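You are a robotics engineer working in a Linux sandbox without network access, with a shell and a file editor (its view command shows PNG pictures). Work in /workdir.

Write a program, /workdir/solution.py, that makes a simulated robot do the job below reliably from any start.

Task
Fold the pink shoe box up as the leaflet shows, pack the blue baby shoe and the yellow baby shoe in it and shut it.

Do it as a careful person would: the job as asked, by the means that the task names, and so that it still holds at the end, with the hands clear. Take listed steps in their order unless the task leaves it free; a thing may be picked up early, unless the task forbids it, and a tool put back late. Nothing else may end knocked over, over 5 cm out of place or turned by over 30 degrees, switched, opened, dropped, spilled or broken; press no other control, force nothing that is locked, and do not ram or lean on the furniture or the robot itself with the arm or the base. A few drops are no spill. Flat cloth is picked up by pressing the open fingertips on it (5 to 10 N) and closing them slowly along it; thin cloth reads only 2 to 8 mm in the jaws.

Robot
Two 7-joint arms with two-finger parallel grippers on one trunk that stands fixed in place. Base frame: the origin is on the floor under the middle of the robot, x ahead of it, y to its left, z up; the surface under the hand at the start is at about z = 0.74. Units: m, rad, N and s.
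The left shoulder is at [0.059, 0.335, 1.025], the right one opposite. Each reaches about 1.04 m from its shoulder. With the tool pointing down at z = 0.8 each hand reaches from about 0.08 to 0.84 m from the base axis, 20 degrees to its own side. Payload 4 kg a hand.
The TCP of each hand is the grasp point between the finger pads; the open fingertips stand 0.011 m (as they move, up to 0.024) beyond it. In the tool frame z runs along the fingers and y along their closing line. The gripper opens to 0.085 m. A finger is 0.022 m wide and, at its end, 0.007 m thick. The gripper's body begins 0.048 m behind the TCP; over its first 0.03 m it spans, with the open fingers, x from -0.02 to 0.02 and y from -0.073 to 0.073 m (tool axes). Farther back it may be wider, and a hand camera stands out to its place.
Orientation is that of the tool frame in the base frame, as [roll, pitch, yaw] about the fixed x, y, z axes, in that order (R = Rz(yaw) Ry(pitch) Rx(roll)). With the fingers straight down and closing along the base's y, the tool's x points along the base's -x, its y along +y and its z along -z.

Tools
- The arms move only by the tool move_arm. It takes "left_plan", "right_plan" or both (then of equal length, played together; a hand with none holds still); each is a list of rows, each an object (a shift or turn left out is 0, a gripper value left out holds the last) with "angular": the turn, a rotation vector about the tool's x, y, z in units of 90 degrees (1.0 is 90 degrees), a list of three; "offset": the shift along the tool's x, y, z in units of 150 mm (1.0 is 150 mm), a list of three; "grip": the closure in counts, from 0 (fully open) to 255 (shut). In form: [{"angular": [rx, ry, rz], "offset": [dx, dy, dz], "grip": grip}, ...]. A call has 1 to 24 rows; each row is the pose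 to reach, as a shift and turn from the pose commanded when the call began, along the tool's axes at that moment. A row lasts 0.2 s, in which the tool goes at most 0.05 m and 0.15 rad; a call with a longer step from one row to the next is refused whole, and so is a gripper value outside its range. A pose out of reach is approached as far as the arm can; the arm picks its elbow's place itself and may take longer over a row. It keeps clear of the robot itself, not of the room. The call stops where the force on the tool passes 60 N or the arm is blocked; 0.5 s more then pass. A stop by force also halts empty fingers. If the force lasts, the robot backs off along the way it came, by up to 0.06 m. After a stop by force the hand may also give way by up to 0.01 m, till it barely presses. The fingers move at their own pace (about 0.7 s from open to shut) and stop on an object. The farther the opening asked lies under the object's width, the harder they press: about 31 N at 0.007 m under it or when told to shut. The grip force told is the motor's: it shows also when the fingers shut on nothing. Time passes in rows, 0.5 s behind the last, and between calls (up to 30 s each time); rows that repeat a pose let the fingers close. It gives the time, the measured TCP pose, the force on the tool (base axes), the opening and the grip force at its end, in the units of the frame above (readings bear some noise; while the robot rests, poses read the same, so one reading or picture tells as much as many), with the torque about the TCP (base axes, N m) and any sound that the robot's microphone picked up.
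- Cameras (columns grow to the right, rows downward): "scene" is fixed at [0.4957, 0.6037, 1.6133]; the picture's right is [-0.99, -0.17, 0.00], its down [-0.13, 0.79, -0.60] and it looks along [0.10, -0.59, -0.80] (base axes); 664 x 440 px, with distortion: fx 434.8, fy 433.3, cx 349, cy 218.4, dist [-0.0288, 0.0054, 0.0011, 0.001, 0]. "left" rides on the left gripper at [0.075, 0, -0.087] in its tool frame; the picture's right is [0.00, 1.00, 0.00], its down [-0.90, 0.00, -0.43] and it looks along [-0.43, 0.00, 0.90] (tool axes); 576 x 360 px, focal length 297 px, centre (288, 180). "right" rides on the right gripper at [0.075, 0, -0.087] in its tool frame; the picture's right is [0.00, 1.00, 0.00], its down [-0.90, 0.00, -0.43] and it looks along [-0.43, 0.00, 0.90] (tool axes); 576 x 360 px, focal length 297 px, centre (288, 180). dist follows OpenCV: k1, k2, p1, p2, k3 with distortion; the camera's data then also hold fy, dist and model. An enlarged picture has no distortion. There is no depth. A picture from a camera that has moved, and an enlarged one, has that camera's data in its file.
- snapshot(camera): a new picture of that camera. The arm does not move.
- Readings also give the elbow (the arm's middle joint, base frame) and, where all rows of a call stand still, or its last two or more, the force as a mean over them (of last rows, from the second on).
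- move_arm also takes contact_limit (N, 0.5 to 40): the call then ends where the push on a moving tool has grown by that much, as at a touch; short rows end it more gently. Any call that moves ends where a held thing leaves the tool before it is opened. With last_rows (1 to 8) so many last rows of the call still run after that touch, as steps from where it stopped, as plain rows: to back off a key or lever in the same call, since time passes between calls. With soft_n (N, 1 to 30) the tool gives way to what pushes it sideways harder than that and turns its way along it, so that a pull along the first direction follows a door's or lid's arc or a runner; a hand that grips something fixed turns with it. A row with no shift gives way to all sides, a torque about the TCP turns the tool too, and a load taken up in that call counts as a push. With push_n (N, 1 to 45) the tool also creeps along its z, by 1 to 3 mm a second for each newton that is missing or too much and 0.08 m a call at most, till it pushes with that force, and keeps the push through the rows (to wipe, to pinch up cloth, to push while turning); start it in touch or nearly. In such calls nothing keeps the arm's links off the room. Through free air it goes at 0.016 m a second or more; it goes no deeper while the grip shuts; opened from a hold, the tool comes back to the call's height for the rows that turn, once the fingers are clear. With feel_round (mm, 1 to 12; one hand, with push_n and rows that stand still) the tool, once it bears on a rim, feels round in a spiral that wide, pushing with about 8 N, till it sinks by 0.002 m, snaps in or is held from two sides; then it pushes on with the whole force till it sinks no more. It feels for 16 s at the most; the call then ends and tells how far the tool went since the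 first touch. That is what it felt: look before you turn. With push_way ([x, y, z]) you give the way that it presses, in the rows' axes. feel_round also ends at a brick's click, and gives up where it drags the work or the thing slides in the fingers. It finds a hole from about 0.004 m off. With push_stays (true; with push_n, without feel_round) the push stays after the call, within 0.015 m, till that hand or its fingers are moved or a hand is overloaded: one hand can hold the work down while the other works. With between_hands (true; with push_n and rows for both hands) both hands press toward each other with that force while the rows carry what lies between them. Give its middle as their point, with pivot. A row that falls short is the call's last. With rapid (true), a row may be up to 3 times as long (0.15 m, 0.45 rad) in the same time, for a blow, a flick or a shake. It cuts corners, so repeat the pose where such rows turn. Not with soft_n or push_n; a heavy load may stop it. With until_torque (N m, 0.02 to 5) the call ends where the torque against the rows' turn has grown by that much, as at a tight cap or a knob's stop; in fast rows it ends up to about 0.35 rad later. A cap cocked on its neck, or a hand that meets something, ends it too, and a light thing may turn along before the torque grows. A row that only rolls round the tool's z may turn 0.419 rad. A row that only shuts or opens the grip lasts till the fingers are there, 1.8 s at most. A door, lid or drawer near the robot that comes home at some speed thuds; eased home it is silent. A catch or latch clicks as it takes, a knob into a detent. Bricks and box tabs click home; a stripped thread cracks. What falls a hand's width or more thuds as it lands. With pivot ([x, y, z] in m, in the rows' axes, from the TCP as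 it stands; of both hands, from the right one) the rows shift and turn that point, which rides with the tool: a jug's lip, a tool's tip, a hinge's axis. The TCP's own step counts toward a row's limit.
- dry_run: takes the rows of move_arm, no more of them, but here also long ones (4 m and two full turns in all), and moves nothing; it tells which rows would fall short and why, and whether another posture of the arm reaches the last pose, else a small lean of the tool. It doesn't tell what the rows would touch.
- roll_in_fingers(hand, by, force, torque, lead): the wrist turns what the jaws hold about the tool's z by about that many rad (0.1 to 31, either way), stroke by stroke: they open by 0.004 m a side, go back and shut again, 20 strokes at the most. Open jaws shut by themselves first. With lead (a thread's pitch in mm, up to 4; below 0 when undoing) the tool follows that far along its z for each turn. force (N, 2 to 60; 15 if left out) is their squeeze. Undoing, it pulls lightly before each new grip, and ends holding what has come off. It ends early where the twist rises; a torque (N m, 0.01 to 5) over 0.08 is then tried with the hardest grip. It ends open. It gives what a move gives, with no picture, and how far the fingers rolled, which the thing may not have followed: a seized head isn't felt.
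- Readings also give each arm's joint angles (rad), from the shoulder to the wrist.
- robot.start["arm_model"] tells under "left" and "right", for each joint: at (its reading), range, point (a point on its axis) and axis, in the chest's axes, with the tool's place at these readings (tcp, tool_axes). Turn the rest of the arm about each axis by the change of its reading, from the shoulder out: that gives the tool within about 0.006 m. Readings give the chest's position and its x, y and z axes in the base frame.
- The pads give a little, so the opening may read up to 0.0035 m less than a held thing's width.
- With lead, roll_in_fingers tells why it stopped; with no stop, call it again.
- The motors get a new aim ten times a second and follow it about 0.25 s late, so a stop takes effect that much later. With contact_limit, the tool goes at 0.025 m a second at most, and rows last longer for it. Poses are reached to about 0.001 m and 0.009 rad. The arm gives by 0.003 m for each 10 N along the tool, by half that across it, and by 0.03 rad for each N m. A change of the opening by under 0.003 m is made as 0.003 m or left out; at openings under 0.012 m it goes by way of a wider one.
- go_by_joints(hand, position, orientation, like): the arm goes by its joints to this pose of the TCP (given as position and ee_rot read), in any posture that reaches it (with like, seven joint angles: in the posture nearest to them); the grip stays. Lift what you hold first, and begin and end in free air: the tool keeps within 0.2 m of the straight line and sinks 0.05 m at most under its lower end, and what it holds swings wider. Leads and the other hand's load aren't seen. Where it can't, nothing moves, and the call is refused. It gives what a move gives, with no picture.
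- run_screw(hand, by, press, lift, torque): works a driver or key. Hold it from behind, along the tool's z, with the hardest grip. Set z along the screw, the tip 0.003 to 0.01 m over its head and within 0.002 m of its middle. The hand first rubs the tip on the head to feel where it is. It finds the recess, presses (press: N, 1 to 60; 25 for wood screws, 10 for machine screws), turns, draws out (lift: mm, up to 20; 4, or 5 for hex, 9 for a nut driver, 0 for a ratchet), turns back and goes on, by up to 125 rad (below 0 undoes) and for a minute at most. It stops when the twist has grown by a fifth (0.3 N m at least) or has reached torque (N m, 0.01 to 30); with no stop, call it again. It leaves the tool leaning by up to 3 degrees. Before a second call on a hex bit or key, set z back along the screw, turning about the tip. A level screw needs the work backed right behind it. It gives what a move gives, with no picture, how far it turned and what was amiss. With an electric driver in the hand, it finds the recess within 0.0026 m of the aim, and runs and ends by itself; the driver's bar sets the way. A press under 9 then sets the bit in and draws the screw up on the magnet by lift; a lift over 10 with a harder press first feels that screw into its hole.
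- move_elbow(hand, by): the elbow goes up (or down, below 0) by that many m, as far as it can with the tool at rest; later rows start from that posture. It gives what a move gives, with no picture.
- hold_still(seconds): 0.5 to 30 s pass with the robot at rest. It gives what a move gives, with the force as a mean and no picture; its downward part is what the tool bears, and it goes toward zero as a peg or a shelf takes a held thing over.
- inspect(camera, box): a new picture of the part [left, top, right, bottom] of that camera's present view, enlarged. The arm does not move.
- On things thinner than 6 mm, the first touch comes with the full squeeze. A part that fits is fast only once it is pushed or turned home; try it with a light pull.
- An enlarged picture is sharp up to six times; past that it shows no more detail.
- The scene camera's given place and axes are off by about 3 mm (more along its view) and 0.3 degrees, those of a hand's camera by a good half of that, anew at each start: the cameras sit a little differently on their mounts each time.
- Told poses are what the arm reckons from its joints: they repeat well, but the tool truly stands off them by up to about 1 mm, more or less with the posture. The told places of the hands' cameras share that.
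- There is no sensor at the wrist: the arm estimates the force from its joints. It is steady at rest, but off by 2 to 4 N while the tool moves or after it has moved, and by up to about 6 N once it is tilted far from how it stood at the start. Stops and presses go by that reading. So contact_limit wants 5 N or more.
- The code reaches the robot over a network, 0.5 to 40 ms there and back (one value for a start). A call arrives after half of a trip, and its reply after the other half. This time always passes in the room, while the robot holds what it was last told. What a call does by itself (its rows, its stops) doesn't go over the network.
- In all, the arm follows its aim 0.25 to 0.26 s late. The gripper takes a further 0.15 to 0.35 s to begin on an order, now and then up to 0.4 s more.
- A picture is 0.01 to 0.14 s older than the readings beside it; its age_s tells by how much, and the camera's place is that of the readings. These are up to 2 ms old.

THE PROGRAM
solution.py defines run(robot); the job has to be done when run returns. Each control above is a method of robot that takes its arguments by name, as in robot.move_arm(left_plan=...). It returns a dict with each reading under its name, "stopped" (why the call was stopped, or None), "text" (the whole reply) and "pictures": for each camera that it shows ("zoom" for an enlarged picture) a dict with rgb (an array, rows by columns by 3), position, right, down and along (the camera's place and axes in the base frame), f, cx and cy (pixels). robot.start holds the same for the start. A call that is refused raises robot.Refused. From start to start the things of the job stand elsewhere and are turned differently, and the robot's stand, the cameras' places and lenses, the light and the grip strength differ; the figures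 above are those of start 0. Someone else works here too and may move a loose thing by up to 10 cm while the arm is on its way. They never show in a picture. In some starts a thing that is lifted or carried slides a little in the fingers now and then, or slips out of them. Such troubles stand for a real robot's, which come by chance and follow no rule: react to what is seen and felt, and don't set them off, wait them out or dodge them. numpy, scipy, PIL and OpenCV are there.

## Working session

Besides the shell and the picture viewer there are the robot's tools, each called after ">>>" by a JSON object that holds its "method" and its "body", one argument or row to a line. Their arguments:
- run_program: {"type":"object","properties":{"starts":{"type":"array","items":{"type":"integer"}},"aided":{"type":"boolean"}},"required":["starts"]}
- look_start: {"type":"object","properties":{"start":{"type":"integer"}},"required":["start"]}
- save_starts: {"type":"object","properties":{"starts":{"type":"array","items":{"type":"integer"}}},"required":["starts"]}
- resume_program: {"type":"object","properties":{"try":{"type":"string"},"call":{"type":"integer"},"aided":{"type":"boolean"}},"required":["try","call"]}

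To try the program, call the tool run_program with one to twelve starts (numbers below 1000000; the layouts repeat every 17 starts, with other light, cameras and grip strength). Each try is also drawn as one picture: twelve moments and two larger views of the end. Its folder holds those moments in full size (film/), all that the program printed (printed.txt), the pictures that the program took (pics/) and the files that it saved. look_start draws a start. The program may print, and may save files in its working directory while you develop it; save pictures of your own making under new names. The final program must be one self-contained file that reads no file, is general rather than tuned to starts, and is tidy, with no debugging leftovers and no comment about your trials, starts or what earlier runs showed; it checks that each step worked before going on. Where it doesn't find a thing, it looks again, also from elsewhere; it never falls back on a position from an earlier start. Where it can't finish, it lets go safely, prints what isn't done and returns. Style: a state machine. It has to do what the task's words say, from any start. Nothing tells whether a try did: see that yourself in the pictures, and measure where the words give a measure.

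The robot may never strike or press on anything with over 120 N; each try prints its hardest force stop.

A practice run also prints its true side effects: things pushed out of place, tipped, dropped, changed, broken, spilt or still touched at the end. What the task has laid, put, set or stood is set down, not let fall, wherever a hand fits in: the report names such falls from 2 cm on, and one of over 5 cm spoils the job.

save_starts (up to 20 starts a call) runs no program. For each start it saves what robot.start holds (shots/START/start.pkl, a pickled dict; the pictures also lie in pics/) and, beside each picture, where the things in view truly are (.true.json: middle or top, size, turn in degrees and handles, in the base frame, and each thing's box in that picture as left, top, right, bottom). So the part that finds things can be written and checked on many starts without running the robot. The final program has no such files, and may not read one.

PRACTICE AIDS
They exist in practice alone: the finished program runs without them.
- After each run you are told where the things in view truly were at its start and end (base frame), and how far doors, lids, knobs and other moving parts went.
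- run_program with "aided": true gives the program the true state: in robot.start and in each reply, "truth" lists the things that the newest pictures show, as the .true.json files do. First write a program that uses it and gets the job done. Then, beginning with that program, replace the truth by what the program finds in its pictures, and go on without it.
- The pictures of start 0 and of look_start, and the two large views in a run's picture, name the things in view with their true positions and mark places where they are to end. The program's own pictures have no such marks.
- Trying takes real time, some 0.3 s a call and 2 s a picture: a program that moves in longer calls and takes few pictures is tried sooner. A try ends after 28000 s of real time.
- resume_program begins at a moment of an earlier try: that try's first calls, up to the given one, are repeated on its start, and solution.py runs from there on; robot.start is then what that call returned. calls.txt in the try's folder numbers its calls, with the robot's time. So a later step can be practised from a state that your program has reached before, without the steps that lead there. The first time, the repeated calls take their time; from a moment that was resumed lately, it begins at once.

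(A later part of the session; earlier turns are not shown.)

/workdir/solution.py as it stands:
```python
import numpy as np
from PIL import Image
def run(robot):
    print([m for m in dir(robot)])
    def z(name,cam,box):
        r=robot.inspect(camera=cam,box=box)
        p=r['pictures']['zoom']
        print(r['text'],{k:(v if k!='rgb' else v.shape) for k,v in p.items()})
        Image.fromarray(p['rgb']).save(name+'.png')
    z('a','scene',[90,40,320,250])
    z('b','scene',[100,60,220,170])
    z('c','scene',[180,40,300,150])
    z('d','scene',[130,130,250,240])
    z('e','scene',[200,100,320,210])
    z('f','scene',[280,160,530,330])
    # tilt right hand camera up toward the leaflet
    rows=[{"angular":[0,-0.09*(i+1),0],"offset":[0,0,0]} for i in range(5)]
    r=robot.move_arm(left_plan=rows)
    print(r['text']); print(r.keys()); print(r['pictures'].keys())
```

>>> {"method": "run_program", "body": {
  "starts": [6]
}}

```text
start 6: the program ran to its end; ended at 3 s after 7 calls; force stops 0; side effects: none; picture: runs/002_start6/film.png
truly, at the start (base frame, m): pink shoe box middle [0.378, -0.061, 0.741], turned -107.0 degrees; blue baby shoe middle [0.371, 0.266, 0.755], turned -139.0 degrees; pink shoe box inside top [0.38, -0.062, 0.743], turned -107.0 degrees; yellow baby shoe middle [0.407, -0.352, 0.755], turned -42.0 degrees; pink shoe box left side middle [0.413, 0.057, 0.741], turned to 0.0 degrees (shut 90.0, open 0.0); pink shoe box left back ear middle [0.509, 0.028, 0.741], turned to 0.0 degrees (shut 90.0, open 0.0); pink shoe box left front ear middle [0.317, 0.085, 0.741], turned to -0.0 degrees (shut 90.0, open 0.0); pink shoe box right back ear middle [0.439, -0.208, 0.741], turned to 0.0 degrees (shut 90.0,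 open 0.0); pink shoe box right lid wing middle [0.537, -0.226, 0.741], turned to 0.0 degrees (shut 90.0, open 0.0); pink shoe box back wall middle [0.475, -0.09, 0.741], turned to -0.0 degrees (shut 90.0, open 0.0); pink shoe box left lid wing middle [0.601, -0.011, 0.741], turned to 0.0 degrees (shut 90.0, open 0.0); pink shoe box right side middle [0.343, -0.179, 0.741], turned to 0.0 degrees (shut 90.0, open 0.0); pink shoe box front wall middle [0.282, -0.033, 0.741], turned to -0.0 degrees (shut 90.0, open 0.0); pink shoe box lid middle [0.566, -0.117, 0.741], turned to -0.0 degrees (shut 90.0, open 0.0); pink shoe box wall top middle [0.253, -0.024, 0.741], turned to -0.0 degrees (shut 90.0, open 0.0); pink shoe box inner wall middle [0.225, -0.016, 0.741], turned to -0.0 degrees (shut 90.0, open 0.0)
truly, at the end (base frame, m): pink shoe box middle [0.378, -0.061, 0.741], turned -107.0 degrees; blue baby shoe middle [0.371, 0.266, 0.755], turned -139.0 degrees; pink shoe box inside top [0.38, -0.062, 0.743], turned -107.0 degrees; yellow baby shoe middle [0.407, -0.352, 0.755], turned -42.0 degrees; pink shoe box left side middle [0.413, 0.057, 0.741], turned to 0.0 degrees (shut 90.0, open 0.0); pink shoe box left back ear middle [0.509, 0.028, 0.741], turned to 0.0 degrees (shut 90.0, open 0.0); pink shoe box left front ear middle [0.317, 0.085, 0.741], turned to -0.0 degrees (shut 90.0, open 0.0); pink shoe box right back ear middle [0.439, -0.208, 0.741], turned to 0.0 degrees (shut 90.0, open 0.0); pink shoe box right lid wing middle [0.537, -0.226, 0.741], turned to 0.0 degrees (shut 90.0, open 0.0); pink shoe box back wall middle [0.475, -0.09, 0.741], turned to -0.0 degrees (shut 90.0, open 0.0); pink shoe box left lid wing middle [0.601, -0.011, 0.741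], turned to 0.0 degrees (shut 90.0, open 0.0); pink shoe box right side middle [0.343, -0.179, 0.741], turned to 0.0 degrees (shut 90.0, open 0.0); pink shoe box front wall middle [0.282, -0.033, 0.741], turned to -0.0 degrees (shut 90.0, open 0.0); pink shoe box lid middle [0.566, -0.117, 0.741], turned to -0.0 degrees (shut 90.0, open 0.0); pink shoe box wall top middle [0.253, -0.024, 0.741], turned to -0.0 degrees (shut 90.0, open 0.0); pink shoe box inner wall middle [0.225, -0.016, 0.741], turned to -0.0 degrees (shut 90.0, open 0.0)
truly, parts that move: pink shoe box left side turns from 90 (shut) to 0 (open) degrees: 0 at the start, 0 to 0 on the way, 0 at the end; pink shoe box left back ear turns from 90 (shut) to 0 (open) degrees: 0 at the start, 0 to 0 on the way, 0 at the end; pink shoe box left front ear turns from 90 (shut) to 0 (open) degrees: -0 at the start, -0 to -0 on the way, -0 at the end; pink shoe box right back ear turns from 90 (shut) to 0 (open) degrees: 0 at the start, 0 to 0 on the way, 0 at the end; pink shoe box right lid wing turns from 90 (shut) to 0 (open) degrees: 0 at the start, 0 to 0 on the way, 0 at the end; pink shoe box back wall turns from 90 (shut) to 0 (open) degrees: -0 at the start, -0 to -0 on the way, -0 at the end; pink shoe box left lid wing turns from 90 (shut) to 0 (open) degrees: 0 at the start, 0 to 0 on the way, 0 at the end; pink shoe box right side turns from 90 (shut) to 0 (open) degrees: 0 at the start, 0 to 0 on the way, 0 at the end
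 1907.6, 'cx': 1080.1, 'cy': 631.7, 'age_s': 0.073, 'rgb': (441, 664, 3)}
3.93 times; it has an f, cx and cy of its own {'position': array([0.1527, 0.6733, 1.4025]), 'right': array([-0.8834, -0.4686,  0.    ]), 'down': array([-0.2932,  0.5527, -0.7801]), 'along': array([ 0.3655, -0.6892, -0.6256]), 'f': 1913.4, 'cx': 764.0, 'cy': 710.7, 'age_s': 0.093, 'rgb': (441, 664, 3)}
3.96 times; it has an f, cx and cy of its own {'position': array([0.1527, 0.6733, 1.4025]), 'right': array([-0.8834, -0.4686,  0.    ]), 'down': array([-0.2932,  0.5527, -0.7801]), 'along': array([ 0.3655, -0.6892, -0.6256]), 'f': 1926.6, 'cx': 965.6, 'cy': 354.6, 'age_s': 0.084, 'rgb': (441, 664, 3)}
3.96 times; it has an f, cx and cy of its own {'position': array([0.1527, 0.6733, 1.4025]), 'right': array([-0.8834, -0.4686,  0.    ]), 'down': array([-0.2932,  0.5527, -0.7801]), 'along': array([ 0.3655, -0.6892, -0.6256]), 'f': 1928.2, 'cx': 686.5, 'cy': 473.7, 'age_s': 0.115, 'rgb': (441, 664, 3)}
2.57 times; it has an f, cx and cy of its own {'position': array([0.1527, 0.6733, 1.4025]), 'right': array([-0.8834, -0.4686,  0.    ]), 'down': array([-0.2932,  0.5527, -0.7801]), 'along': array([ 0.3655, -0.6892, -0.6256]), 'f': 1251.6, 'cx': 187.1, 'cy': 151.4, 'age_s': 0.059, 'rgb': (441, 664, 3)}
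time: 3.0
left_position: [0.453, 0.0801, 1.0391]
left_ee_rot: [-3.136, 0.705, -3.136]
left_force: [-0.6, -1.4, 1.5]
left_wrist_torque: [0.05, 0.03, -0.1]
left_grip_width: 0.0851
left_grasp_force: 0.0
left_joint angles: [0.799, 0.122, -0.122, 2.014, 0.89, 0.745, 1.623]
left_elbow: [0.099, 0.2981, 1.4432]
right_position: [0.4646, -0.2815, 1.0598]
right_ee_rot: [3.14, -0.005, -3.138]
right_force: [-0.4, 0.6, -0.2]
right_wrist_torque: [-0.14, -0.14, 0.0]
right_grip_width: 0.0851
right_grasp_force: 0.0
right_joint angles: [-0.707, 0.6, -1.419, 1.506, 0.588, 1.543, 2.443]
right_elbow: [0.23, -0.4889, 1.3759]
left joints allow a turn about the tool's z of: [1.396, -4.712]
chest position: [0.0, -0.0001, 1.0249]
chest axes: [[1.0, 0.0, 0.0], [0.0, 1.0, 0.0], [0.0, 0.0, 1.0]]
dict_keys(['stopped', 'text', 'time', 'left_position', 'left_ee_rot', 'left_force', 'left_wrist_torque', 'left_grip_width', 'left_grasp_force', 'left_joint angles', 'left_elbow', 'right_position', 'right_ee_rot', 'right_force', 'right_wrist_torque', 'right_grip_width', 'right_grasp_force', 'right_joint angles', 'right_elbow', "left joints allow a turn about the tool's z of", 'chest position', 'chest axes', 'pictures'])
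dict_keys([])
```

```bash
cd /workdir; ls -R runs/002_start6; head -c 1500 runs/002_start6/printed.txt; cat runs/002_start6/calls.txt; cd runs/002_start6; python3 -c "
from PIL import Image
import glob
ims=[Image.open(glob.glob('**/'+n+'.png',recursive=True)[0]) for n in 'bcde']
W=Image.new('RGB',(664*2,441*2))
for k,im in enumerate(ims): W.paste(im,((k%2)*664,(k//2)*441))
W=W.resize((664*3,441*3),Image.LANCZOS)
W.save('/workdir/my/leaf.png')
"
```

```text
runs/002_start6:
a.png
b.png
c.png
calls.txt
d.png
e.png
f.png
film
film.png
pics
printed.txt
solution.py

runs/002_start6/film:
00_0s.png
01_0s.png
02_0s.png
03_0s.png
04_0s.png
05_0s.png
06_3s.png
07_3s.png
08_3s.png
09_3s.png
10_3s.png
11_3s.png

runs/002_start6/pics:
000_left.json
000_left.png
000_right.json
000_right.png
000_scene.json
000_scene.png
001_zoom.json
001_zoom.png
002_zoom.json
002_zoom.png
003_zoom.json
003_zoom.png
004_zoom.json
004_zoom.png
005_zoom.json
005_zoom.png
006_zoom.json
006_zoom.png
['Refused', '__class__', '__delattr__', '__dict__', '__dir__', '__doc__', '__eq__', '__firstlineno__', '__format__', '__ge__', '__getattr__', '__getattribute__', '__getstate__', '__gt__', '__hash__', '__init__', '__init_subclass__', '__le__', '__lt__', '__module__', '__ne__', '__new__', '__reduce__', '__reduce_ex__', '__repr__', '__setattr__', '__sizeof__', '__static_attributes__', '__str__', '__subclasshook__', '__weakref__', '_answer', '_n', 'start']
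2.06 times; it has an f, cx and cy of its own {'position': array([0.1527, 0.6733, 1.4025]), 'right': array([-0.8834, -0.4686,  0.    ]), 'down': array([-0.2932,  0.5527, -0.7801]), 'along': array([ 0.3655, -0.6892, -0.6256]), 'f': 1003.5, 'cx': 632.9, 'cy': 374.7, 'age_s': 0.072, 'rgb': (441, 664, 3)}
3.92 times; it has an f, cx and cy of its own {'position': array([0.1527, 0.6733, 1.4025]), 'right': array([-0.8834, -0.4686,  0.    ]), 'down': array([-0.2932,  0.5527, -0.7801]), 'along': array([ 0.3655, -0.6892, -0.6256]), 'f': 1907.6, 'cx': 1080.1, 'cy': 631.7, 'age_s': 0.073, 'rgb': (441, 664, 3)}
3.93 times; it has an f, cx and cy of its own {'position': array([0.1527, 0.6733, 1.4025]), 'right': array([-0.8834, -0.4686,  0.    ]), 'down': array([-0.2932,  0.5527, -0.7801]), 'along': array([ 0.3655, -0.6892, -0.6256]), 'f': 1913.4, 'cx': 764.0, 'cy': 710.7, 'age_s': 0.093, 'rgb': (441, 664, 3)}
3.96 times; it has an f, cx and cy of its own {'position': array([0.1527, 0.6733, 1.4025]), 'right': array([-0.8834, -0.4686,  0.    1 0.0 s inspect
2 0.2 s inspect
3 0.5 s inspect
4 0.7 s inspect
5 0.9 s inspect
6 1.1 s inspect
7 3.0 s move_arm
```

View /workdir/my/leaf.png

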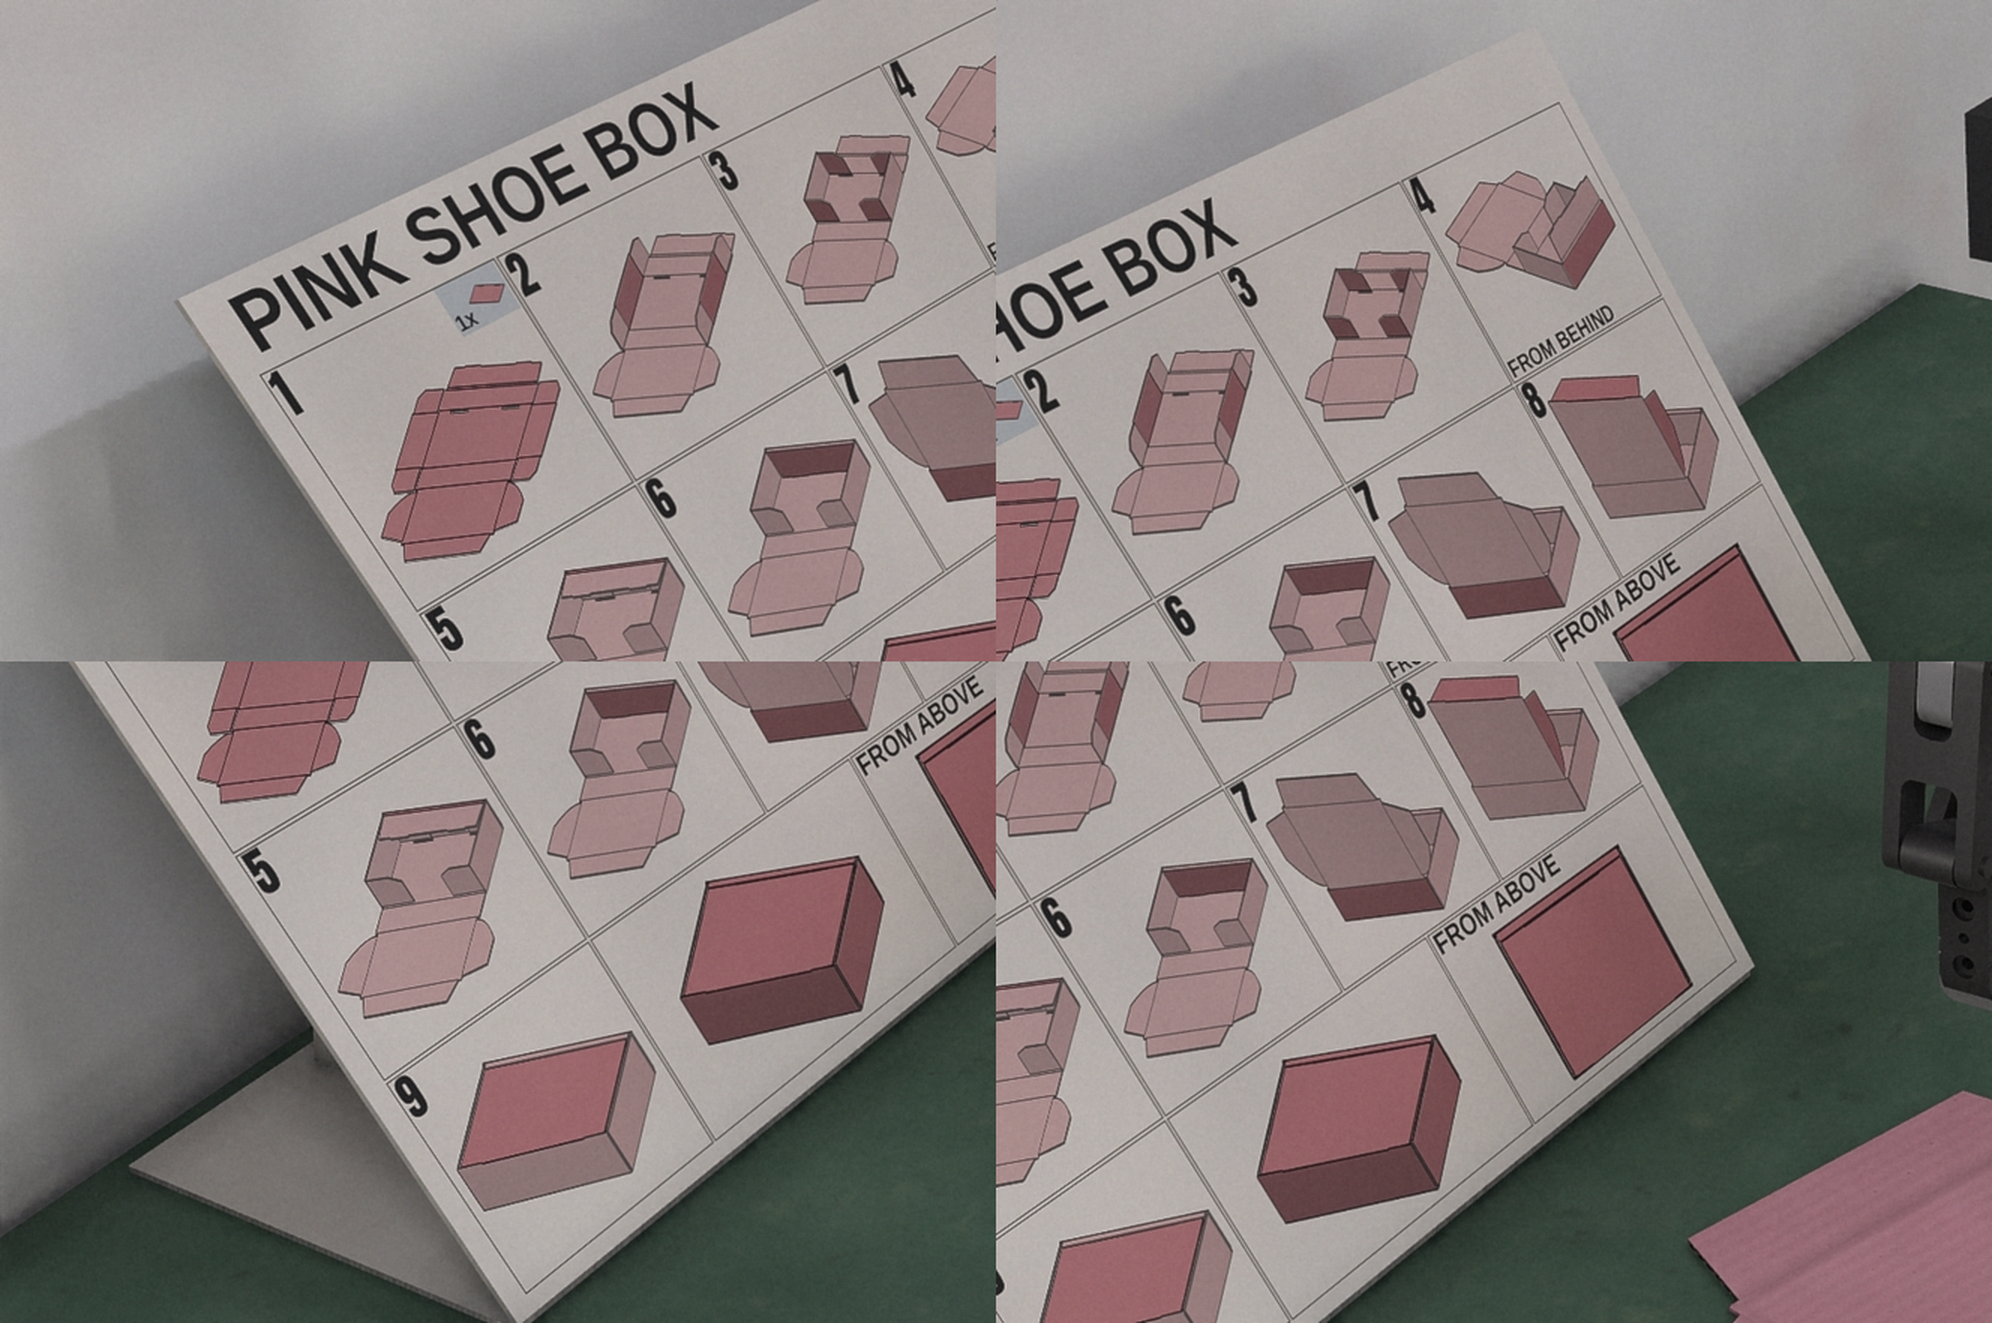

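View /workdir/runs/002_start6/f.png

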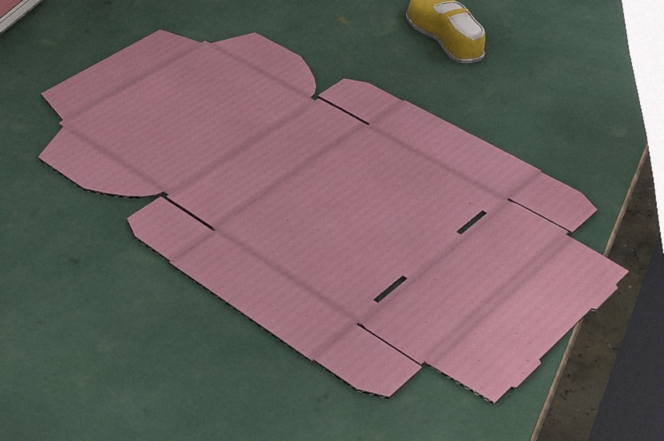

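View /workdir/runs/002_start6/film.png

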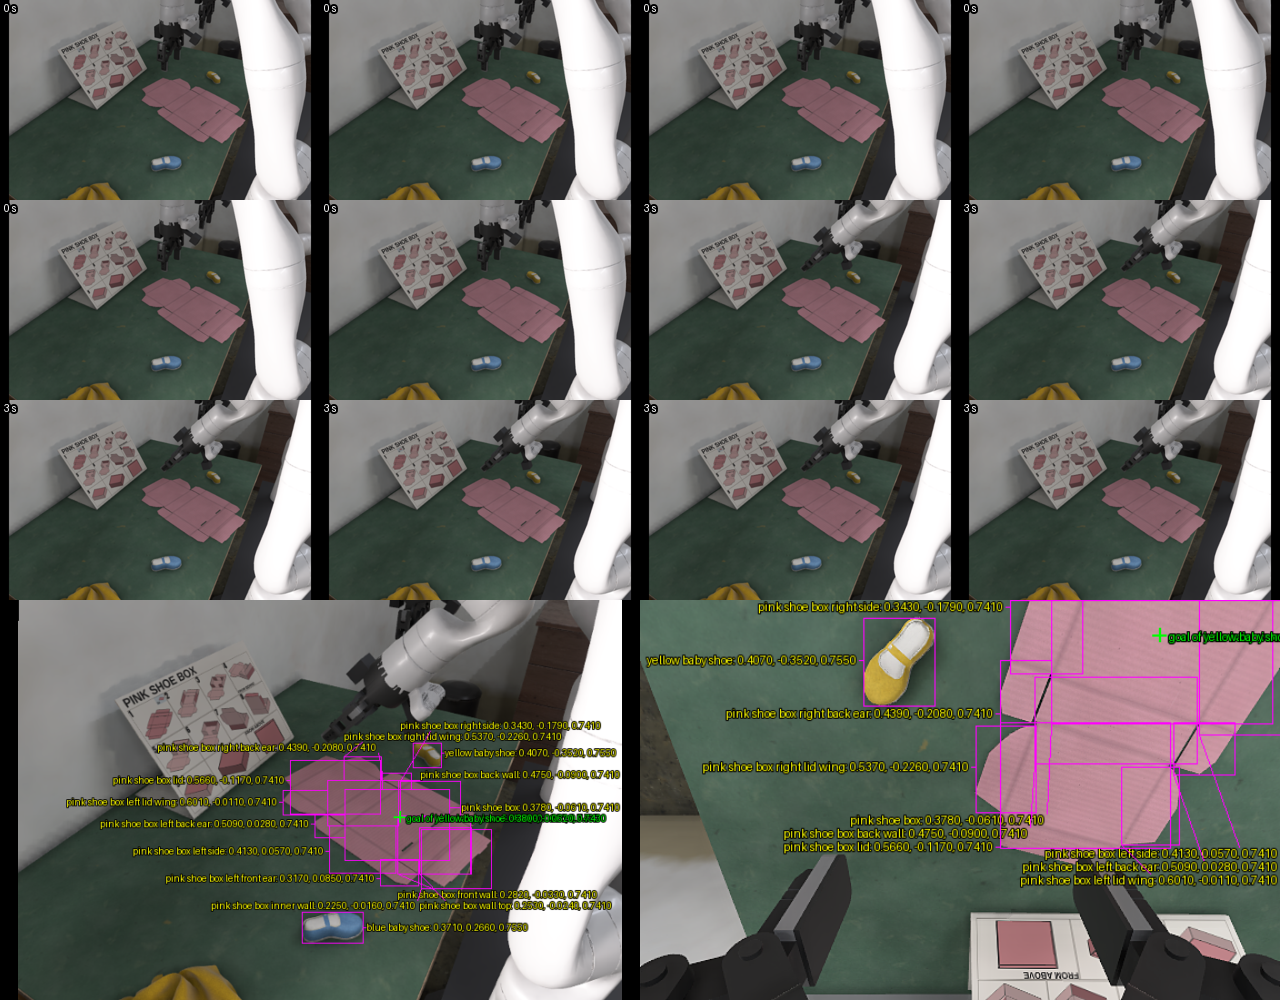

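```bash
cd /workdir; cat > my/geo.py <<'E'
import json,pickle,numpy as np
from collections import defaultdict
D=defaultdict(list)
for i in range(17):
    T={}
    for c in ['scene','left','right']:
        for t in json.load(open(f'shots/{i}/pics/000_{c}.true.json'))['things']: T[t['name']]=t
    b=T['pink shoe box']
    c=np.array(b['centre'])
    # direction from inner wall to lid flap
    a=np.array(T['pink shoe box lid']['centre'])-np.array(T['pink shoe box inner wall']['centre'])
    a/=np.linalg.norm(a); v=np.cross([0,0,1],a)
    R=np.array([a,v,[0,0,1]])
    for n,t in T.items():
        if 'pink' in n:
            for k in ['centre','pivot','top']:
                if k in t: D[n,k].append(R@(np.array(t[k])-c))
            if 'handles' in t: D[n,'h'].append(R@(np.array(t['handles'][0])-c))
            if 'axis' in t: D[n,'ax'].append(R@np.array(t['axis'])/1000)
for k in sorted(D): print(k,np.round(np.mean(D[k],0)*1000,1),np.round(np.std(D[k],0)*1000,1),len(D[k]))
E
python3 my/geo.py
```

```text
Traceback (most recent call last):
  File "/workdir/my/geo.py", line 11, in <module>
    a=np.array(T['pink shoe box lid']['centre'])-np.array(T['pink shoe box inner wall']['centre'])
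                                                          ~^^^^^^^^^^^^^^^^^^^^^^^^^^^^
KeyError: 'pink shoe box inner wall'
```

```bash
cd /workdir; cat > my/geo.py <<'E'
import json,pickle,numpy as np
from collections import defaultdict
D=defaultdict(list)
for i in range(17):
    T={}
    for c in ['scene','left','right']:
        for t in json.load(open(f'shots/{i}/pics/000_{c}.true.json'))['things']: T[t['name']]=t
    b=T['pink shoe box']
    c=np.array(b['centre'])
    a=np.array(T['pink shoe box lid']['centre'])-c
    a/=np.linalg.norm(a); v=np.cross([0,0,1],a)
    R=np.array([a,v,[0,0,1]])
    for n,t in T.items():
        if 'pink' in n:
            for k in ['centre','pivot','top']:
                if k in t: D[n,k].append(R@(np.array(t[k])-c))
            if 'handles' in t: D[n,'h'].append(R@(np.array(t['handles'][0])-c))
            if 'axis' in t: D[n,'ax'].append(R@np.array(t['axis'])/1000)
for k in sorted(D): print(k,np.round(np.mean(D[k],0)*1000,1),np.round(np.std(D[k],0)*1000,1),len(D[k]))
E
python3 my/geo.py; pip list 2>/dev/null
```

```text
Traceback (most recent call last):
  File "/workdir/my/geo.py", line 10, in <module>
    a=np.array(T['pink shoe box lid']['centre'])-c
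               ~^^^^^^^^^^^^^^^^^^^^^
KeyError: 'pink shoe box lid'
```

```bash
cd /workdir; sed -i "s/    b=T\['pink shoe box'\]/    if 'pink shoe box lid' not in T: continue\n    b=T['pink shoe box']/" my/geo.py
python3 my/geo.py; python3 -m pip list 2>/dev/null; python3 -c "
import pkgutil
print(sorted(m.name for m in pkgutil.iter_modules() if 'site-packages' in str(m.module_finder)))"; which gcc g++ cc clang
```

```text
('pink shoe box', 'centre') [0. 0. 0.] [0. 0. 0.] 15
('pink shoe box back wall', 'ax') [-0. -1.  0.] [0. 0. 0.] 15
('pink shoe box back wall', 'centre') [100.7  -0.    0. ] [0.5 0.4 0. ] 15
('pink shoe box back wall', 'pivot') [74.1 -0.1  0. ] [0.4 0.3 0. ] 15
('pink shoe box front wall', 'ax') [0. 1. 0.] [0. 0. 0.] 14
('pink shoe box front wall', 'centre') [-1.009e+02 -1.000e-01  0.000e+00] [0.5 0.5 0. ] 14
('pink shoe box front wall', 'pivot') [-74.2  -0.    0. ] [0.4 0.5 0. ] 14
('pink shoe box inner wall', 'ax') [0. 1. 0.] [0. 0. 0.] 7
('pink shoe box inner wall', 'centre') [-160.2    0.     0. ] [0.3 0.3 0. ] 7
('pink shoe box inner wall', 'h') [-178.2   -0.3    0. ] [0.3 0.5 0. ] 7
('pink shoe box inner wall', 'pivot') [-1.341e+02 -1.000e-01  0.000e+00] [0.3 0.5 0. ] 7
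('pink shoe box inside', 'top') [1.7 0.  2. ] [0.5 0.4 0. ] 15
('pink shoe box left back ear', 'ax') [-0. -1.  0.] [0. 0. 0.] 13
('pink shoe box left back ear', 'centre') [100. 123.   0.] [0.5 0.4 0. ] 13
('pink shoe box left back ear', 'h') [122.6 112.4   0. ] [0.4 0.4 0. ] 13
('pink shoe box left back ear', 'pivot') [ 70.6 123.7   0. ] [0.4 0.4 0. ] 13
('pink shoe box left front ear', 'ax') [0. 1. 0.] [0. 0. 0.] 13
('pink shoe box left front ear', 'centre') [-100.2  123.     0. ] [0.4 0.6 0. ] 13
('pink shoe box left front ear', 'h') [-122.7  112.4    0. ] [0.5 0.5 0. ] 13
('pink shoe box left front ear', 'pivot') [-70.7 123.7   0. ] [0.6 0.5 0. ] 13
('pink shoe box left lid wing', 'ax') [ 1. -0.  0.] [0. 0. 0.] 11
('pink shoe box left lid wing', 'centre') [199.6 111.9   0. ] [0.3 0.4 0. ] 11
('pink shoe box left lid wing', 'h') [212. 129.   0.] [0.3 0.4 0. ] 11
('pink shoe box left lid wing', 'pivot') [196.3  91.8   0. ] [0.4 0.4 0. ] 11
('pink shoe box left side', 'ax') [ 1. -0.  0.] [0. 0. 0.] 15
('pink shoe box left side', 'centre') [ -0. 123.   0.] [0.3 0.3 0. ] 15
('pink shoe box left side', 'pivot') [ 0.  96.6  0. ] [0.4 0.4 0. ] 15
('pink shoe box lid', 'ax') [-0. -1.  0.] [0. 0. 0.] 15
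('pink shoe box lid', 'centre') [196.2   0.    0. ] [0.3 0.  0. ] 15
('pink shoe box lid', 'pivot') [ 1.271e+02 -1.000e-01  0.000e+00] [0.5 0.4 0. ] 15
('pink shoe box lid flap', 'ax') [ 0. -1.  0.] [0. 0. 0.] 9
('pink shoe box lid flap', 'centre') [287.3   0.    0. ] [0.2 0.7 0. ] 9
('pink shoe box lid flap', 'h') [ 3.022e+02 -1.000e-01  0.000e+00] [0.4 0.5 0. ] 9
('pink shoe box lid flap', 'pivot') [ 2.651e+02 -1.000e-01  0.000e+00] [0.2 0.7 0. ] 9
('pink shoe box right back ear', 'ax') [ 0. -1.  0.] [0. 0. 0.] 14
('pink shoe box right back ear', 'centre') [  99.9 -123.     0. ] [0.5 0.3 0. ] 14
('pink shoe box right back ear', 'h') [ 122.6 -118.7    0. ] [0.6 0.4 0. ] 14
('pink shoe box right back ear', 'pivot') [  70.7 -123.8    0. ] [0.6 0.2 0. ] 14
('pink shoe box right front ear', 'ax') [0. 1. 0.] [0. 0. 0.] 13
('pink shoe box right front ear', 'centre') [-100.1 -122.9    0. ] [0.5 0.4 0. ] 13
('pink shoe box right front ear', 'h') [-122.9 -118.8    0. ] [0.6 0.5 0. ] 13
('pink shoe box right front ear', 'pivot') [ -70.8 -123.8    0. ] [0.4 0.4 0. ] 13
('pink shoe box right lid wing', 'ax') [-1. -0.  0.] [0. 0. 0.] 12
('pink shoe box right lid wing', 'centre') [ 199.5 -112.1    0. ] [0.6 0.4 0. ] 12
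('pink shoe box right lid wing', 'h') [ 212.1 -129.     0. ] [0.5 0.4 0. ] 12
('pink shoe box right lid wing', 'pivot') [196.4 -91.9   0. ] [0.6 0.5 0. ] 12
('pink shoe box right side', 'ax') [-1.  0.  0.] [0. 0. 0.] 15
('pink shoe box right side', 'centre') [-1.000e-01 -1.234e+02  0.000e+00] [0.5 0.4 0. ] 15
('pink shoe box right side', 'pivot') [ -0.1 -96.5   0. ] [0.5 0.3 0. ] 15
('pink shoe box wall top', 'ax') [0. 1. 0.] [0. 0. 0.] 11
('pink shoe box wall top', 'centre') [-130.8    0.     0. ] [0.4 0.4 0. ] 11
('pink shoe box wall top', 'pivot') [-127.2    0.     0. ] [0.2 0.5 0. ] 11
['OpenGL', 'PIL', 'absl', 'etils', 'fsspec', 'glfw', 'importlib_resources', 'mujoco', 'numpy', 'scipy', 'typing_extensions', 'zipp']which: no gcc in (/usr/local/sbin:/usr/local/bin:/usr/sbin:/usr/bin:/sbin:/bin)
which: no g++ in (/usr/local/sbin:/usr/local/bin:/usr/sbin:/usr/bin:/sbin:/bin)
which: no cc in (/usr/local/sbin:/usr/local/bin:/usr/sbin:/usr/bin:/sbin:/bin)
which: no clang in (/usr/local/sbin:/usr/local/bin:/usr/sbin:/usr/bin:/sbin:/bin)
```

```bash
cd /workdir; python3 -c "import cv2, mujoco; print(cv2.__version__, mujoco.__version__)"
cat > my/lib.py <<'E'
import numpy as np
from scipy.spatial.transform import Rotation as Rot, Slerp
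from PIL import Image
np.set_printoptions(precision=1,suppress=True,linewidth=200)
MM=1e-3
def unit(v):
    v=np.asarray(v,float); return v/np.linalg.norm(v)
def frame(z,x):
    z=unit(z); x=np.asarray(x,float); x=unit(x-z*(x@z)); return np.column_stack([x,np.cross(z,x),z])
def rv(v): return Rot.from_rotvec(v).as_matrix()
def logR(R): return Rot.from_matrix(R).as_rotvec()
class Bot:
    def __init__(s,robot):
        s.r=robot; s.last=robot.start; s.cmd={}; s.grip={}
        for h in ('left','right'):
            s.cmd[h]=s.meas(h); s.grip[h]=int(np.clip(round(255*(1-s.last[h+'_grip_width']/0.085)),0,255))
            if s.last[h+'_grip_width']<0.004: s.grip[h]=255
        s.f0={h:np.zeros(3) for h in s.cmd}
    def meas(s,h):
        return np.array(s.last[h+'_position']),Rot.from_euler('xyz',s.last[h+'_ee_rot']).as_matrix()
    def force(s,h): return np.array(s.last[h+'_force'])
    def sync(s,*hs):
        for h in hs or ('left','right'): s.cmd[h]=s.meas(h)
    def move(s,step=0.03,turn=0.12,grips=None,hold=0,**kw):
        """left=/right= lists of (p,R), of equal length"""
        plans={h:kw.pop(h) for h in ('left','right') if h in kw}
        grips=grips or {}
        s.grip.update(grips)
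        rows={h:[] for h in plans}; cur={h:s.cmd[h] for h in plans}
        for i in range(len(next(iter(plans.values())))):
            n=1
            for h in plans:
                p,R=plans[h][i]
                n=max(n,int(np.ceil(np.linalg.norm(p-cur[h][0])/step-1e-6)),int(np.ceil(np.linalg.norm(logR(cur[h][1].T@R))/turn-1e-6)))
            for h in plans:
                p,R=plans[h][i]; p0,R0=cur[h]; w=logR(R0.T@R)
                rows[h]+=[(p0+(p-p0)*k/n,R0@rv(w*k/n)) for k in range(1,n+1)]
                cur[h]=(p,R)
        for h in plans: rows[h]+=[rows[h][-1]]*hold
        N=len(next(iter(rows.values())))
        for a in range(0,N,24):
            args=dict(kw)
            for h in plans:
                p0,R0=s.cmd[h]
                args[h+'_plan']=[dict(offset=(R0.T@(p-p0)/0.15).tolist(),angular=(logR(R0.T@R)/(np.pi/2)).tolist(),grip=s.grip[h]) for p,R in rows[h][a:a+24]]
            s.last=s.r.move_arm(**args)
            for h in plans: s.cmd[h]=rows[h][a:a+24][-1]
            extra=[l for l in s.last['text'].split('\n') if not l.startswith(('time','left_','right_','chest','left joints','right joints'))]
            if extra: print('   TEXT',extra)
            if s.last['stopped']:
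                print('   STOP',s.last['stopped']); s.sync(*plans); return False
        return True
    def go(s,h,p,R,settle=True,**kw):
        ok=s.move(**{h:[(p,R)]},**kw)
        if settle and ok:
            s.sync(h); s.move(**{h:[(p,R)]})
        return ok
    def look(s,cam='scene'):
        r=s.r.snapshot(camera=cam); return r
def things(r):
    t=r['truth']
    if isinstance(t,dict): t=t.get('things',t)
    return {x['name'].replace('pink shoe box ','').replace('pink shoe box','box'):x for x in t}
def angles(r):
    T=things(r)
    return ' '.join(f"{''.join(w[0] for w in n.split())+n.split()[-1][1:3]}={t['now']:.0f}" for n,t in T.items() if 'now' in t and abs(t['now'])>0.5)+(f" | box {T['box']['centre']} {T['box']['yaw']} tilt {T['box']['tilt']}" if 'box' in T else '')
class Box:
    def __init__(s,c,yaw,z=0.74):
        s.o=np.array([c[0],c[1],z]); s.R=rv([0,0,yaw])
    def P(s,*uvw): return s.o+s.R@np.array(uvw if len(uvw)==3 else uvw[0],float)*MM
    def inv(s,p): return s.R.T@(np.asarray(p)-s.o)/MM
    def tool(s,tip,z,x,ext=24.):
        R=s.R@frame(z,x); return s.P(tip)-R[:,2]*ext*MM,R
def truebox(r):
    T=things(r); c=np.array(T['box']['centre']); ds=[]
    for n,u,v in [('lid',196.2,0),('lid flap',287.3,0),('back wall',100.7,0),('front wall',-100.8,0),('inner wall',-160.2,0),('left side',0,123),('right side',0,-123),('box',0,0),('left back ear',100,123),('right back ear',100,-123),('left front ear',-100,123),('right front ear',-100,-123)]:
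        if n in T and abs(T[n].get('now',0))<1: ds.append((u,v,*T[n]['centre'][:2]))
    ds=np.array(ds); A=ds[:,:2]*MM; B=ds[:,2:]
    a=A-A.mean(0); b=B-B.mean(0)
    yaw=np.arctan2((a[:,0]*b[:,1]-a[:,1]*b[:,0]).sum(),(a*b).sum())
    R=rv([0,0,yaw])[:2,:2]
    return Box(B.mean(0)-R@A.mean(0),yaw)
def zoom(bot,cam,p,half,name=None):
    """zoom around world point p"""
    pic=bot.pics[cam] if hasattr(bot,'pics') else bot.r.start['pictures'][cam]
    d=p-pic['position']; z=d@pic['along']
    x=pic['cx']+pic['f']*(d@pic['right'])/z; y=pic['cy']+pic['f']*(d@pic['down'])/z
    H,W=pic['rgb'].shape[:2]; a=half*pic['f']/z; b=a*H/W
    r=bot.r.inspect(camera=cam,box=[int(max(0,x-a)),int(max(0,y-b)),int(min(W,x+a)),int(min(H,y+b))])
    if name: Image.fromarray(r['pictures']['zoom']['rgb']).save(name+'.png')
    return r
E
cat > my/mk.sh <<'E'
#!/bin/bash
cd /workdir; cat my/lib.py "$@" > solution.py
E
chmod +x my/mk.sh
cat > my/e1.py <<'E'
def run(robot):
    b=Bot(robot); print(type(robot.start['truth']))
    B=truebox(robot.start); print(B.o*1000,np.degrees(logR(B.R)))
    def rep(h,tag):
        p,R=b.meas(h); print(tag,h,'tip',B.inv(p+R[:,2]*0.024),'cmd',B.inv(b.cmd[h][0]+b.cmd[h][1][:,2]*0.024),'F',B.R.T@b.force(h),'w',b.last[h+'_grip_width'],'n',robot._n)
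    dn=[0,0,-1]
    zr=[0,0.35,-1]
    b.move(left=[B.tool([0,170,100],dn,[-1,0,0])],right=[B.tool([0,-50,100],zr,[-1,0,0])],grips=dict(left=255,right=255))
    rep('left','a');rep('right','a'); b.sync()
    b.move(left=[B.tool([0,170,10],dn,[-1,0,0])],right=[B.tool([0,-50,15],zr,[-1,0,0])])
    rep('left','a');rep('right','a')
    for w in (4,2,1,0,-1,-2):
        b.move(left=[B.tool([0,170,w],dn,[-1,0,0])],right=[B.tool([0,-50,w+4],zr,[-1,0,0])],hold=2)
        rep('left',w);rep('right',w)
    zoom(b,'scene',B.P(0,100,60),0.2,'z0')
    b.move(left=[B.tool([0,170,0.7],dn,[-1,0,0])],hold=2); rep('left','up')
    for v in (160,158,157,156,155):
        b.move(left=[B.tool([0,v,0.7],dn,[-1,0,0])],hold=2); rep('left',v)
    print(angles(b.look('left')))
    for th in (5,10,20,30,45,60):
        t=np.radians(th)
        b.move(left=[B.tool([0,96.5+53*np.cos(t)+5.5,0.7+53*np.sin(t)],dn,[-1,0,0])],step=0.002,hold=2); rep('left',th)
        print(angles(b.look('left')))
    zoom(b,'scene',B.P(0,100,60),0.2,'z1')
E
my/mk.sh my/e1.py
```

```text
4.12.0 3.10.0
```

>>> {"method": "run_program", "body": {
  "starts": [15],
  "aided": true
}}

```text
start 15: the program ran to its end; ended at 30 s after 29 calls; force stops 0; side effects: shoe box is still touched; picture: runs/003_start15/film.png
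truly, at the start (base frame, m): pink shoe box middle [0.441, 0.015, 0.741], turned -98.0 degrees; blue baby shoe middle [0.403, 0.27, 0.755], turned -162.0 degrees; pink shoe box inside top [0.442, 0.015, 0.743], turned -98.0 degrees; yellow baby shoe middle [0.401, -0.229, 0.755], turned 150.0 degrees; pink shoe box left back ear middle [0.557, 0.123, 0.741], turned to 0.0 degrees (shut 90.0, open 0.0); pink shoe box left side middle [0.458, 0.137, 0.741], turned to 0.0 degrees (shut 90.0, open 0.0); pink shoe box right back ear middle [0.522, -0.121, 0.741], turned to 0.0 degrees (shut 90.0, open 0.0); pink shoe box right side middle [0.423, -0.107, 0.741], turned to 0.0 degrees (shut 90.0, open 0.0); pink shoe box left lid wing middle [0.654, 0.098, 0.741], turned to 0.0 degrees (shut 90.0, open 0.0); pink shoe box left front ear middle [0.359, 0.151, 0.741], turned to -0.0 degrees (shut 90.0, open 0.0); pink shoe box right lid wing middle [0.622, -0.124, 0.741], turned to 0.0 degrees (shut 90.0, open 0.0); duster middle [0.564, 0.555, 0.759], its own corners [[0.633, 0.6, 0.741], [0.612, 0.526, 0.758], [0.474, 0.504, 0.741], [0.477, 0.587, 0.751]], 24% lying open; pink shoe box right front ear middle [0.324, -0.092, 0.741], turned to -0.0 degrees (shut 90.0, open 0.0); pink shoe box back wall middle [0.54, 0.001, 0.741], turned to -0.0 degrees (shut 90.0, open 0.0); pink shoe box lid middle [0.635, -0.013, 0.741], turned to 0.0 degrees (shut 90.0, open 0.0); pink shoe box front wall middle [0.341, 0.03, 0.741], turned to -0.0 degrees (shut 90.0, open 0.0)
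truly, at the end (base frame, m): pink shoe box middle [0.441, 0.015, 0.741], turned -98.0 degrees; blue baby shoe middle [0.403, 0.27, 0.755], turned -162.0 degrees; pink shoe box inside top [0.442, 0.015, 0.743], turned -98.0 degrees; yellow baby shoe middle [0.401, -0.229, 0.755], turned 150.0 degrees; pink shoe box left side middle [0.458, 0.137, 0.742], turned to 0.0 degrees (shut 90.0, open 0.0); pink shoe box right side middle [0.423, -0.107, 0.741], turned to 0.0 degrees (shut 90.0, open 0.0); pink shoe box back wall middle [0.54, 0.001, 0.741], turned to 0.0 degrees (shut 90.0, open 0.0); pink shoe box front wall middle [0.341, 0.03, 0.741], turned to 0.0 degrees (shut 90.0, open 0.0); pink shoe box right back ear middle [0.522, -0.121, 0.741], turned to 0.0 degrees (shut 90.0, open 0.0); pink shoe box left back ear middle [0.557, 0.123, 0.742], turned to 0.0 degrees (shut 90.0, open 0.0); pink shoe box left front ear middle [0.359, 0.151, 0.742], turned to -0.0 degrees (shut 90.0, open 0.0); pink shoe box right front ear middle [0.324, -0.092, 0.742], turned to 0.0 degrees (shut 90.0, open 0.0); pink shoe box wall top middle [0.311, 0.034, 0.742], turned to -0.0 degrees (shut 90.0, open 0.0); pink shoe box inner wall middle [0.282, 0.038, 0.742], turned to -0.0 degrees (shut 90.0, open 0.0); pink shoe box lid middle [0.635, -0.013, 0.741], turned to -0.0 degrees (shut 90.0, open 0.0); pink shoe box right lid wing middle [0.622, -0.124, 0.741], turned to 0.0 degrees (shut 90.0, open 0.0)
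truly, parts that move: pink shoe box left back ear turns from 90 (shut) to 0 (open) degrees: 0 at the start, 0 to 0 on the way, 0 at the end; pink shoe box left side turns from 90 (shut) to 0 (open) degrees: 0 at the start, 0 to 0 on the way, 0 at the end; pink shoe box right back ear turns from 90 (shut) to 0 (open) degrees: 0 at the start, 0 to 0 on the way, 0 at the end; pink shoe box right side turns from 90 (shut) to 0 (open) degrees: 0 at the start, 0 to 0 on the way, 0 at the end; pink shoe box left lid wing turns from 90 (shut) to 0 (open) degrees: 0 at the start, 0 to 0 on the way, -0 at the end; pink shoe box left front ear turns from 90 (shut) to 0 (open) degrees: -0 at the start, -0 to -0 on the way, -0 at the end; pink shoe box right lid wing turns from 90 (shut) to 0 (open) degrees: 0 at the start, 0 to 0 on the way, 0 at the end; pink shoe box right front ear turns from 90 (shut) to 0 (open) degrees: -0 at the start, -0 to -0 on the way, 0 at the end
. 100.] F [ 0.4 -0.8  0.3] w 0.0 n 2
a left tip [  0.1 169.8   9.3] cmd [  0. 170.  10.] F [-1.3 -2.  -1.8] w 0.0 n 3
a right tip [ -0.  -49.5  14.8] cmd [ -0. -50.  15.] F [0.6 0.5 1.6] w 0.0 n 3
4 left tip [  0.6 170.5   3.1] cmd [  0. 170.   4.] F [-0.1  0.7 -1.6] w 0.0 n 4
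4 right tip [  0.2 -50.4   8.2] cmd [ -0. -50.   8.] F [0.4 1.2 2.7] w 0.0 n 4
2 left tip [  1.  170.2   2. ] cmd [  0. 170.   2.] F [-0.4 -1.6 -1.3] w 0.0 n 5
2 right tip [  0.8 -50.2   5.9] cmd [ -0. -50.   6.] F [1.6 0.6 0.8] w 0.0 n 5
1 left tip [  1.  170.2   1. ] cmd [  0. 170.   1.] F [ 0.1 -1.  -2.2] w 0.0 n 6
1 right tip [  0.8 -50.3   5. ] cmd [ -0. -50.   5.] F [0.9 0.4 1.8] w 0.0 n 6
0 left tip [  0.8 170.1  -0.2] cmd [  0. 170.   0.] F [ 0.5 -1.4  0.3] w 0.0 n 7
0 right tip [  0.7 -50.2   4.3] cmd [ -0. -50.   4.] F [-0.3 -0.2  2.2] w 0.0 n 7
-1 left tip [  1.1 170.1  -0.2] cmd [  0. 170.  -1.] F [-0.  -1.9  2.2] w 0.0 n 8
-1 right tip [  1.  -50.2   4. ] cmd [ -0. -50.   3.] F [-0.  -0.4  4.2] w 0.0 n 8
-2 left tip [  1.1 170.1  -0.2] cmd [  0. 170.  -2.] F [-0.9 -1.5  4.8] w 0.0 n 9
-2 right tip [  0.9 -50.2   4. ] cmd [ -0. -50.   2.] F [ 0.5 -0.   4.3] w 0.0 n 9
up left tip [  0.9 170.2   0.9] cmd [  0.  170.    0.7] F [-1.5 -1.5 -0.5] w 0.0 n 11
160 left tip [  0.8 160.8   0. ] cmd [ -0.  160.    0.7] F [-0.1  0.1 -0.1] w 0.0 n 12
158 left tip [  0.7 158.8   0. ] cmd [  0.  158.    0.7] F [ 0.4  1.6 -1.3] w 0.0 n 13
157 left tip [  0.5 157.8  -0.1] cmd [ -0.  157.    0.7] F [-0.2  0.8 -2.6] w 0.0 n 14
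156 left tip [  1.3 156.6   0.1] cmd [  0.  156.    0.7] F [-2.2 -1.4 -2.4] w 0.0 n 15
155 left tip [  1.1 155.3   0.3] cmd [ -0.  155.    0.7] F [-0.8 -1.1 -2. ] w 0.0 n 16
 | box [0.441, 0.015, 0.741] -98.0 tilt 0
5 left tip [  0.8 155.5   5.2] cmd [  0.  154.8   5.3] F [ 0.6 -1.4 -2.6] w 0.0 n 18
 | box [0.441, 0.015, 0.741] -98.0 tilt 0
10 left tip [  1.  154.3   9.8] cmd [  0.  154.2   9.9] F [ 1.4 -3.2 -3. ] w 0.0 n 20
 | box [0.441, 0.015, 0.741] -98.0 tilt 0
20 left tip [  0.8 152.3  18.4] cmd [  0.  151.8  18.8] F [-1.3 -2.1 -2.8] w 0.0 n 22
 | box [0.441, 0.015, 0.741] -98.0 tilt 0
30 left tip [  1.  148.1  27. ] cmd [ -0.  147.9  27.2] F [-0.6 -0.2 -1.2] w 0.0 n 24
 | box [0.441, 0.015, 0.741] -98.0 tilt 0
45 left tip [  1.  140.1  38.3] cmd [  0.  139.5  38.2] F [ 1.2 -1.4 -2.5] w 0.0 n 26
 | box [0.441, 0.015, 0.741] -98.0 tilt 0
60 left tip [  0.6 129.1  46.4] cmd [  0.  128.5  46.6] F [-0.4  0.7 -1. ] w 0.0 n 28
 | box [0.441, 0.015, 0.741] -98.0 tilt 0
```

View /workdir/runs/003_start15/z0.png

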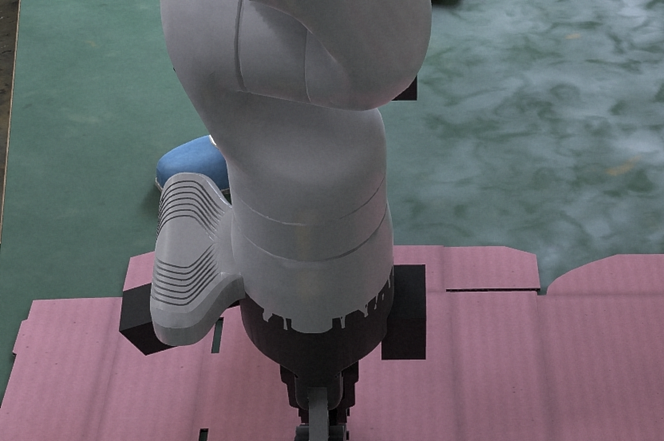

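```bash
cd /workdir; ls runs/003_start15/pics; head -8 runs/003_start15/printed.txt
```

```text
000_left.json
000_left.png
000_right.json
000_right.png
000_scene.json
000_scene.png
010_zoom.json
010_zoom.png
019_left.json
019_left.png
021_left.json
021_left.png
023_left.json
023_left.png
026_left.json
026_left.png
028_left.json
028_left.png
030_left.json
030_left.png
033_left.json
033_left.png
034_zoom.json
034_zoom.png
<class 'list'>
[440.6  15.2 740. ] [ 0.   0.  -8.2]
a left tip [ -0.8 169.2 100.2] cmd [  0. 170. 100.] F [-0.4 -0.4 -1.4] w 0.0 n 2
a right tip [ -0.1 -50.2  99.6] cmd [ -0. -50. 100.] F [ 0.4 -0.8  0.3] w 0.0 n 2
a left tip [  0.1 169.8   9.3] cmd [  0. 170.  10.] F [-1.3 -2.  -1.8] w 0.0 n 3
a right tip [ -0.  -49.5  14.8] cmd [ -0. -50.  15.] F [0.6 0.5 1.6] w 0.0 n 3
4 left tip [  0.6 170.5   3.1] cmd [  0. 170.   4.] F [-0.1  0.7 -1.6] w 0.0 n 4
4 right tip [  0.2 -50.4   8.2] cmd [ -0. -50.   8.] F [0.4 1.2 2.7] w 0.0 n 4
```

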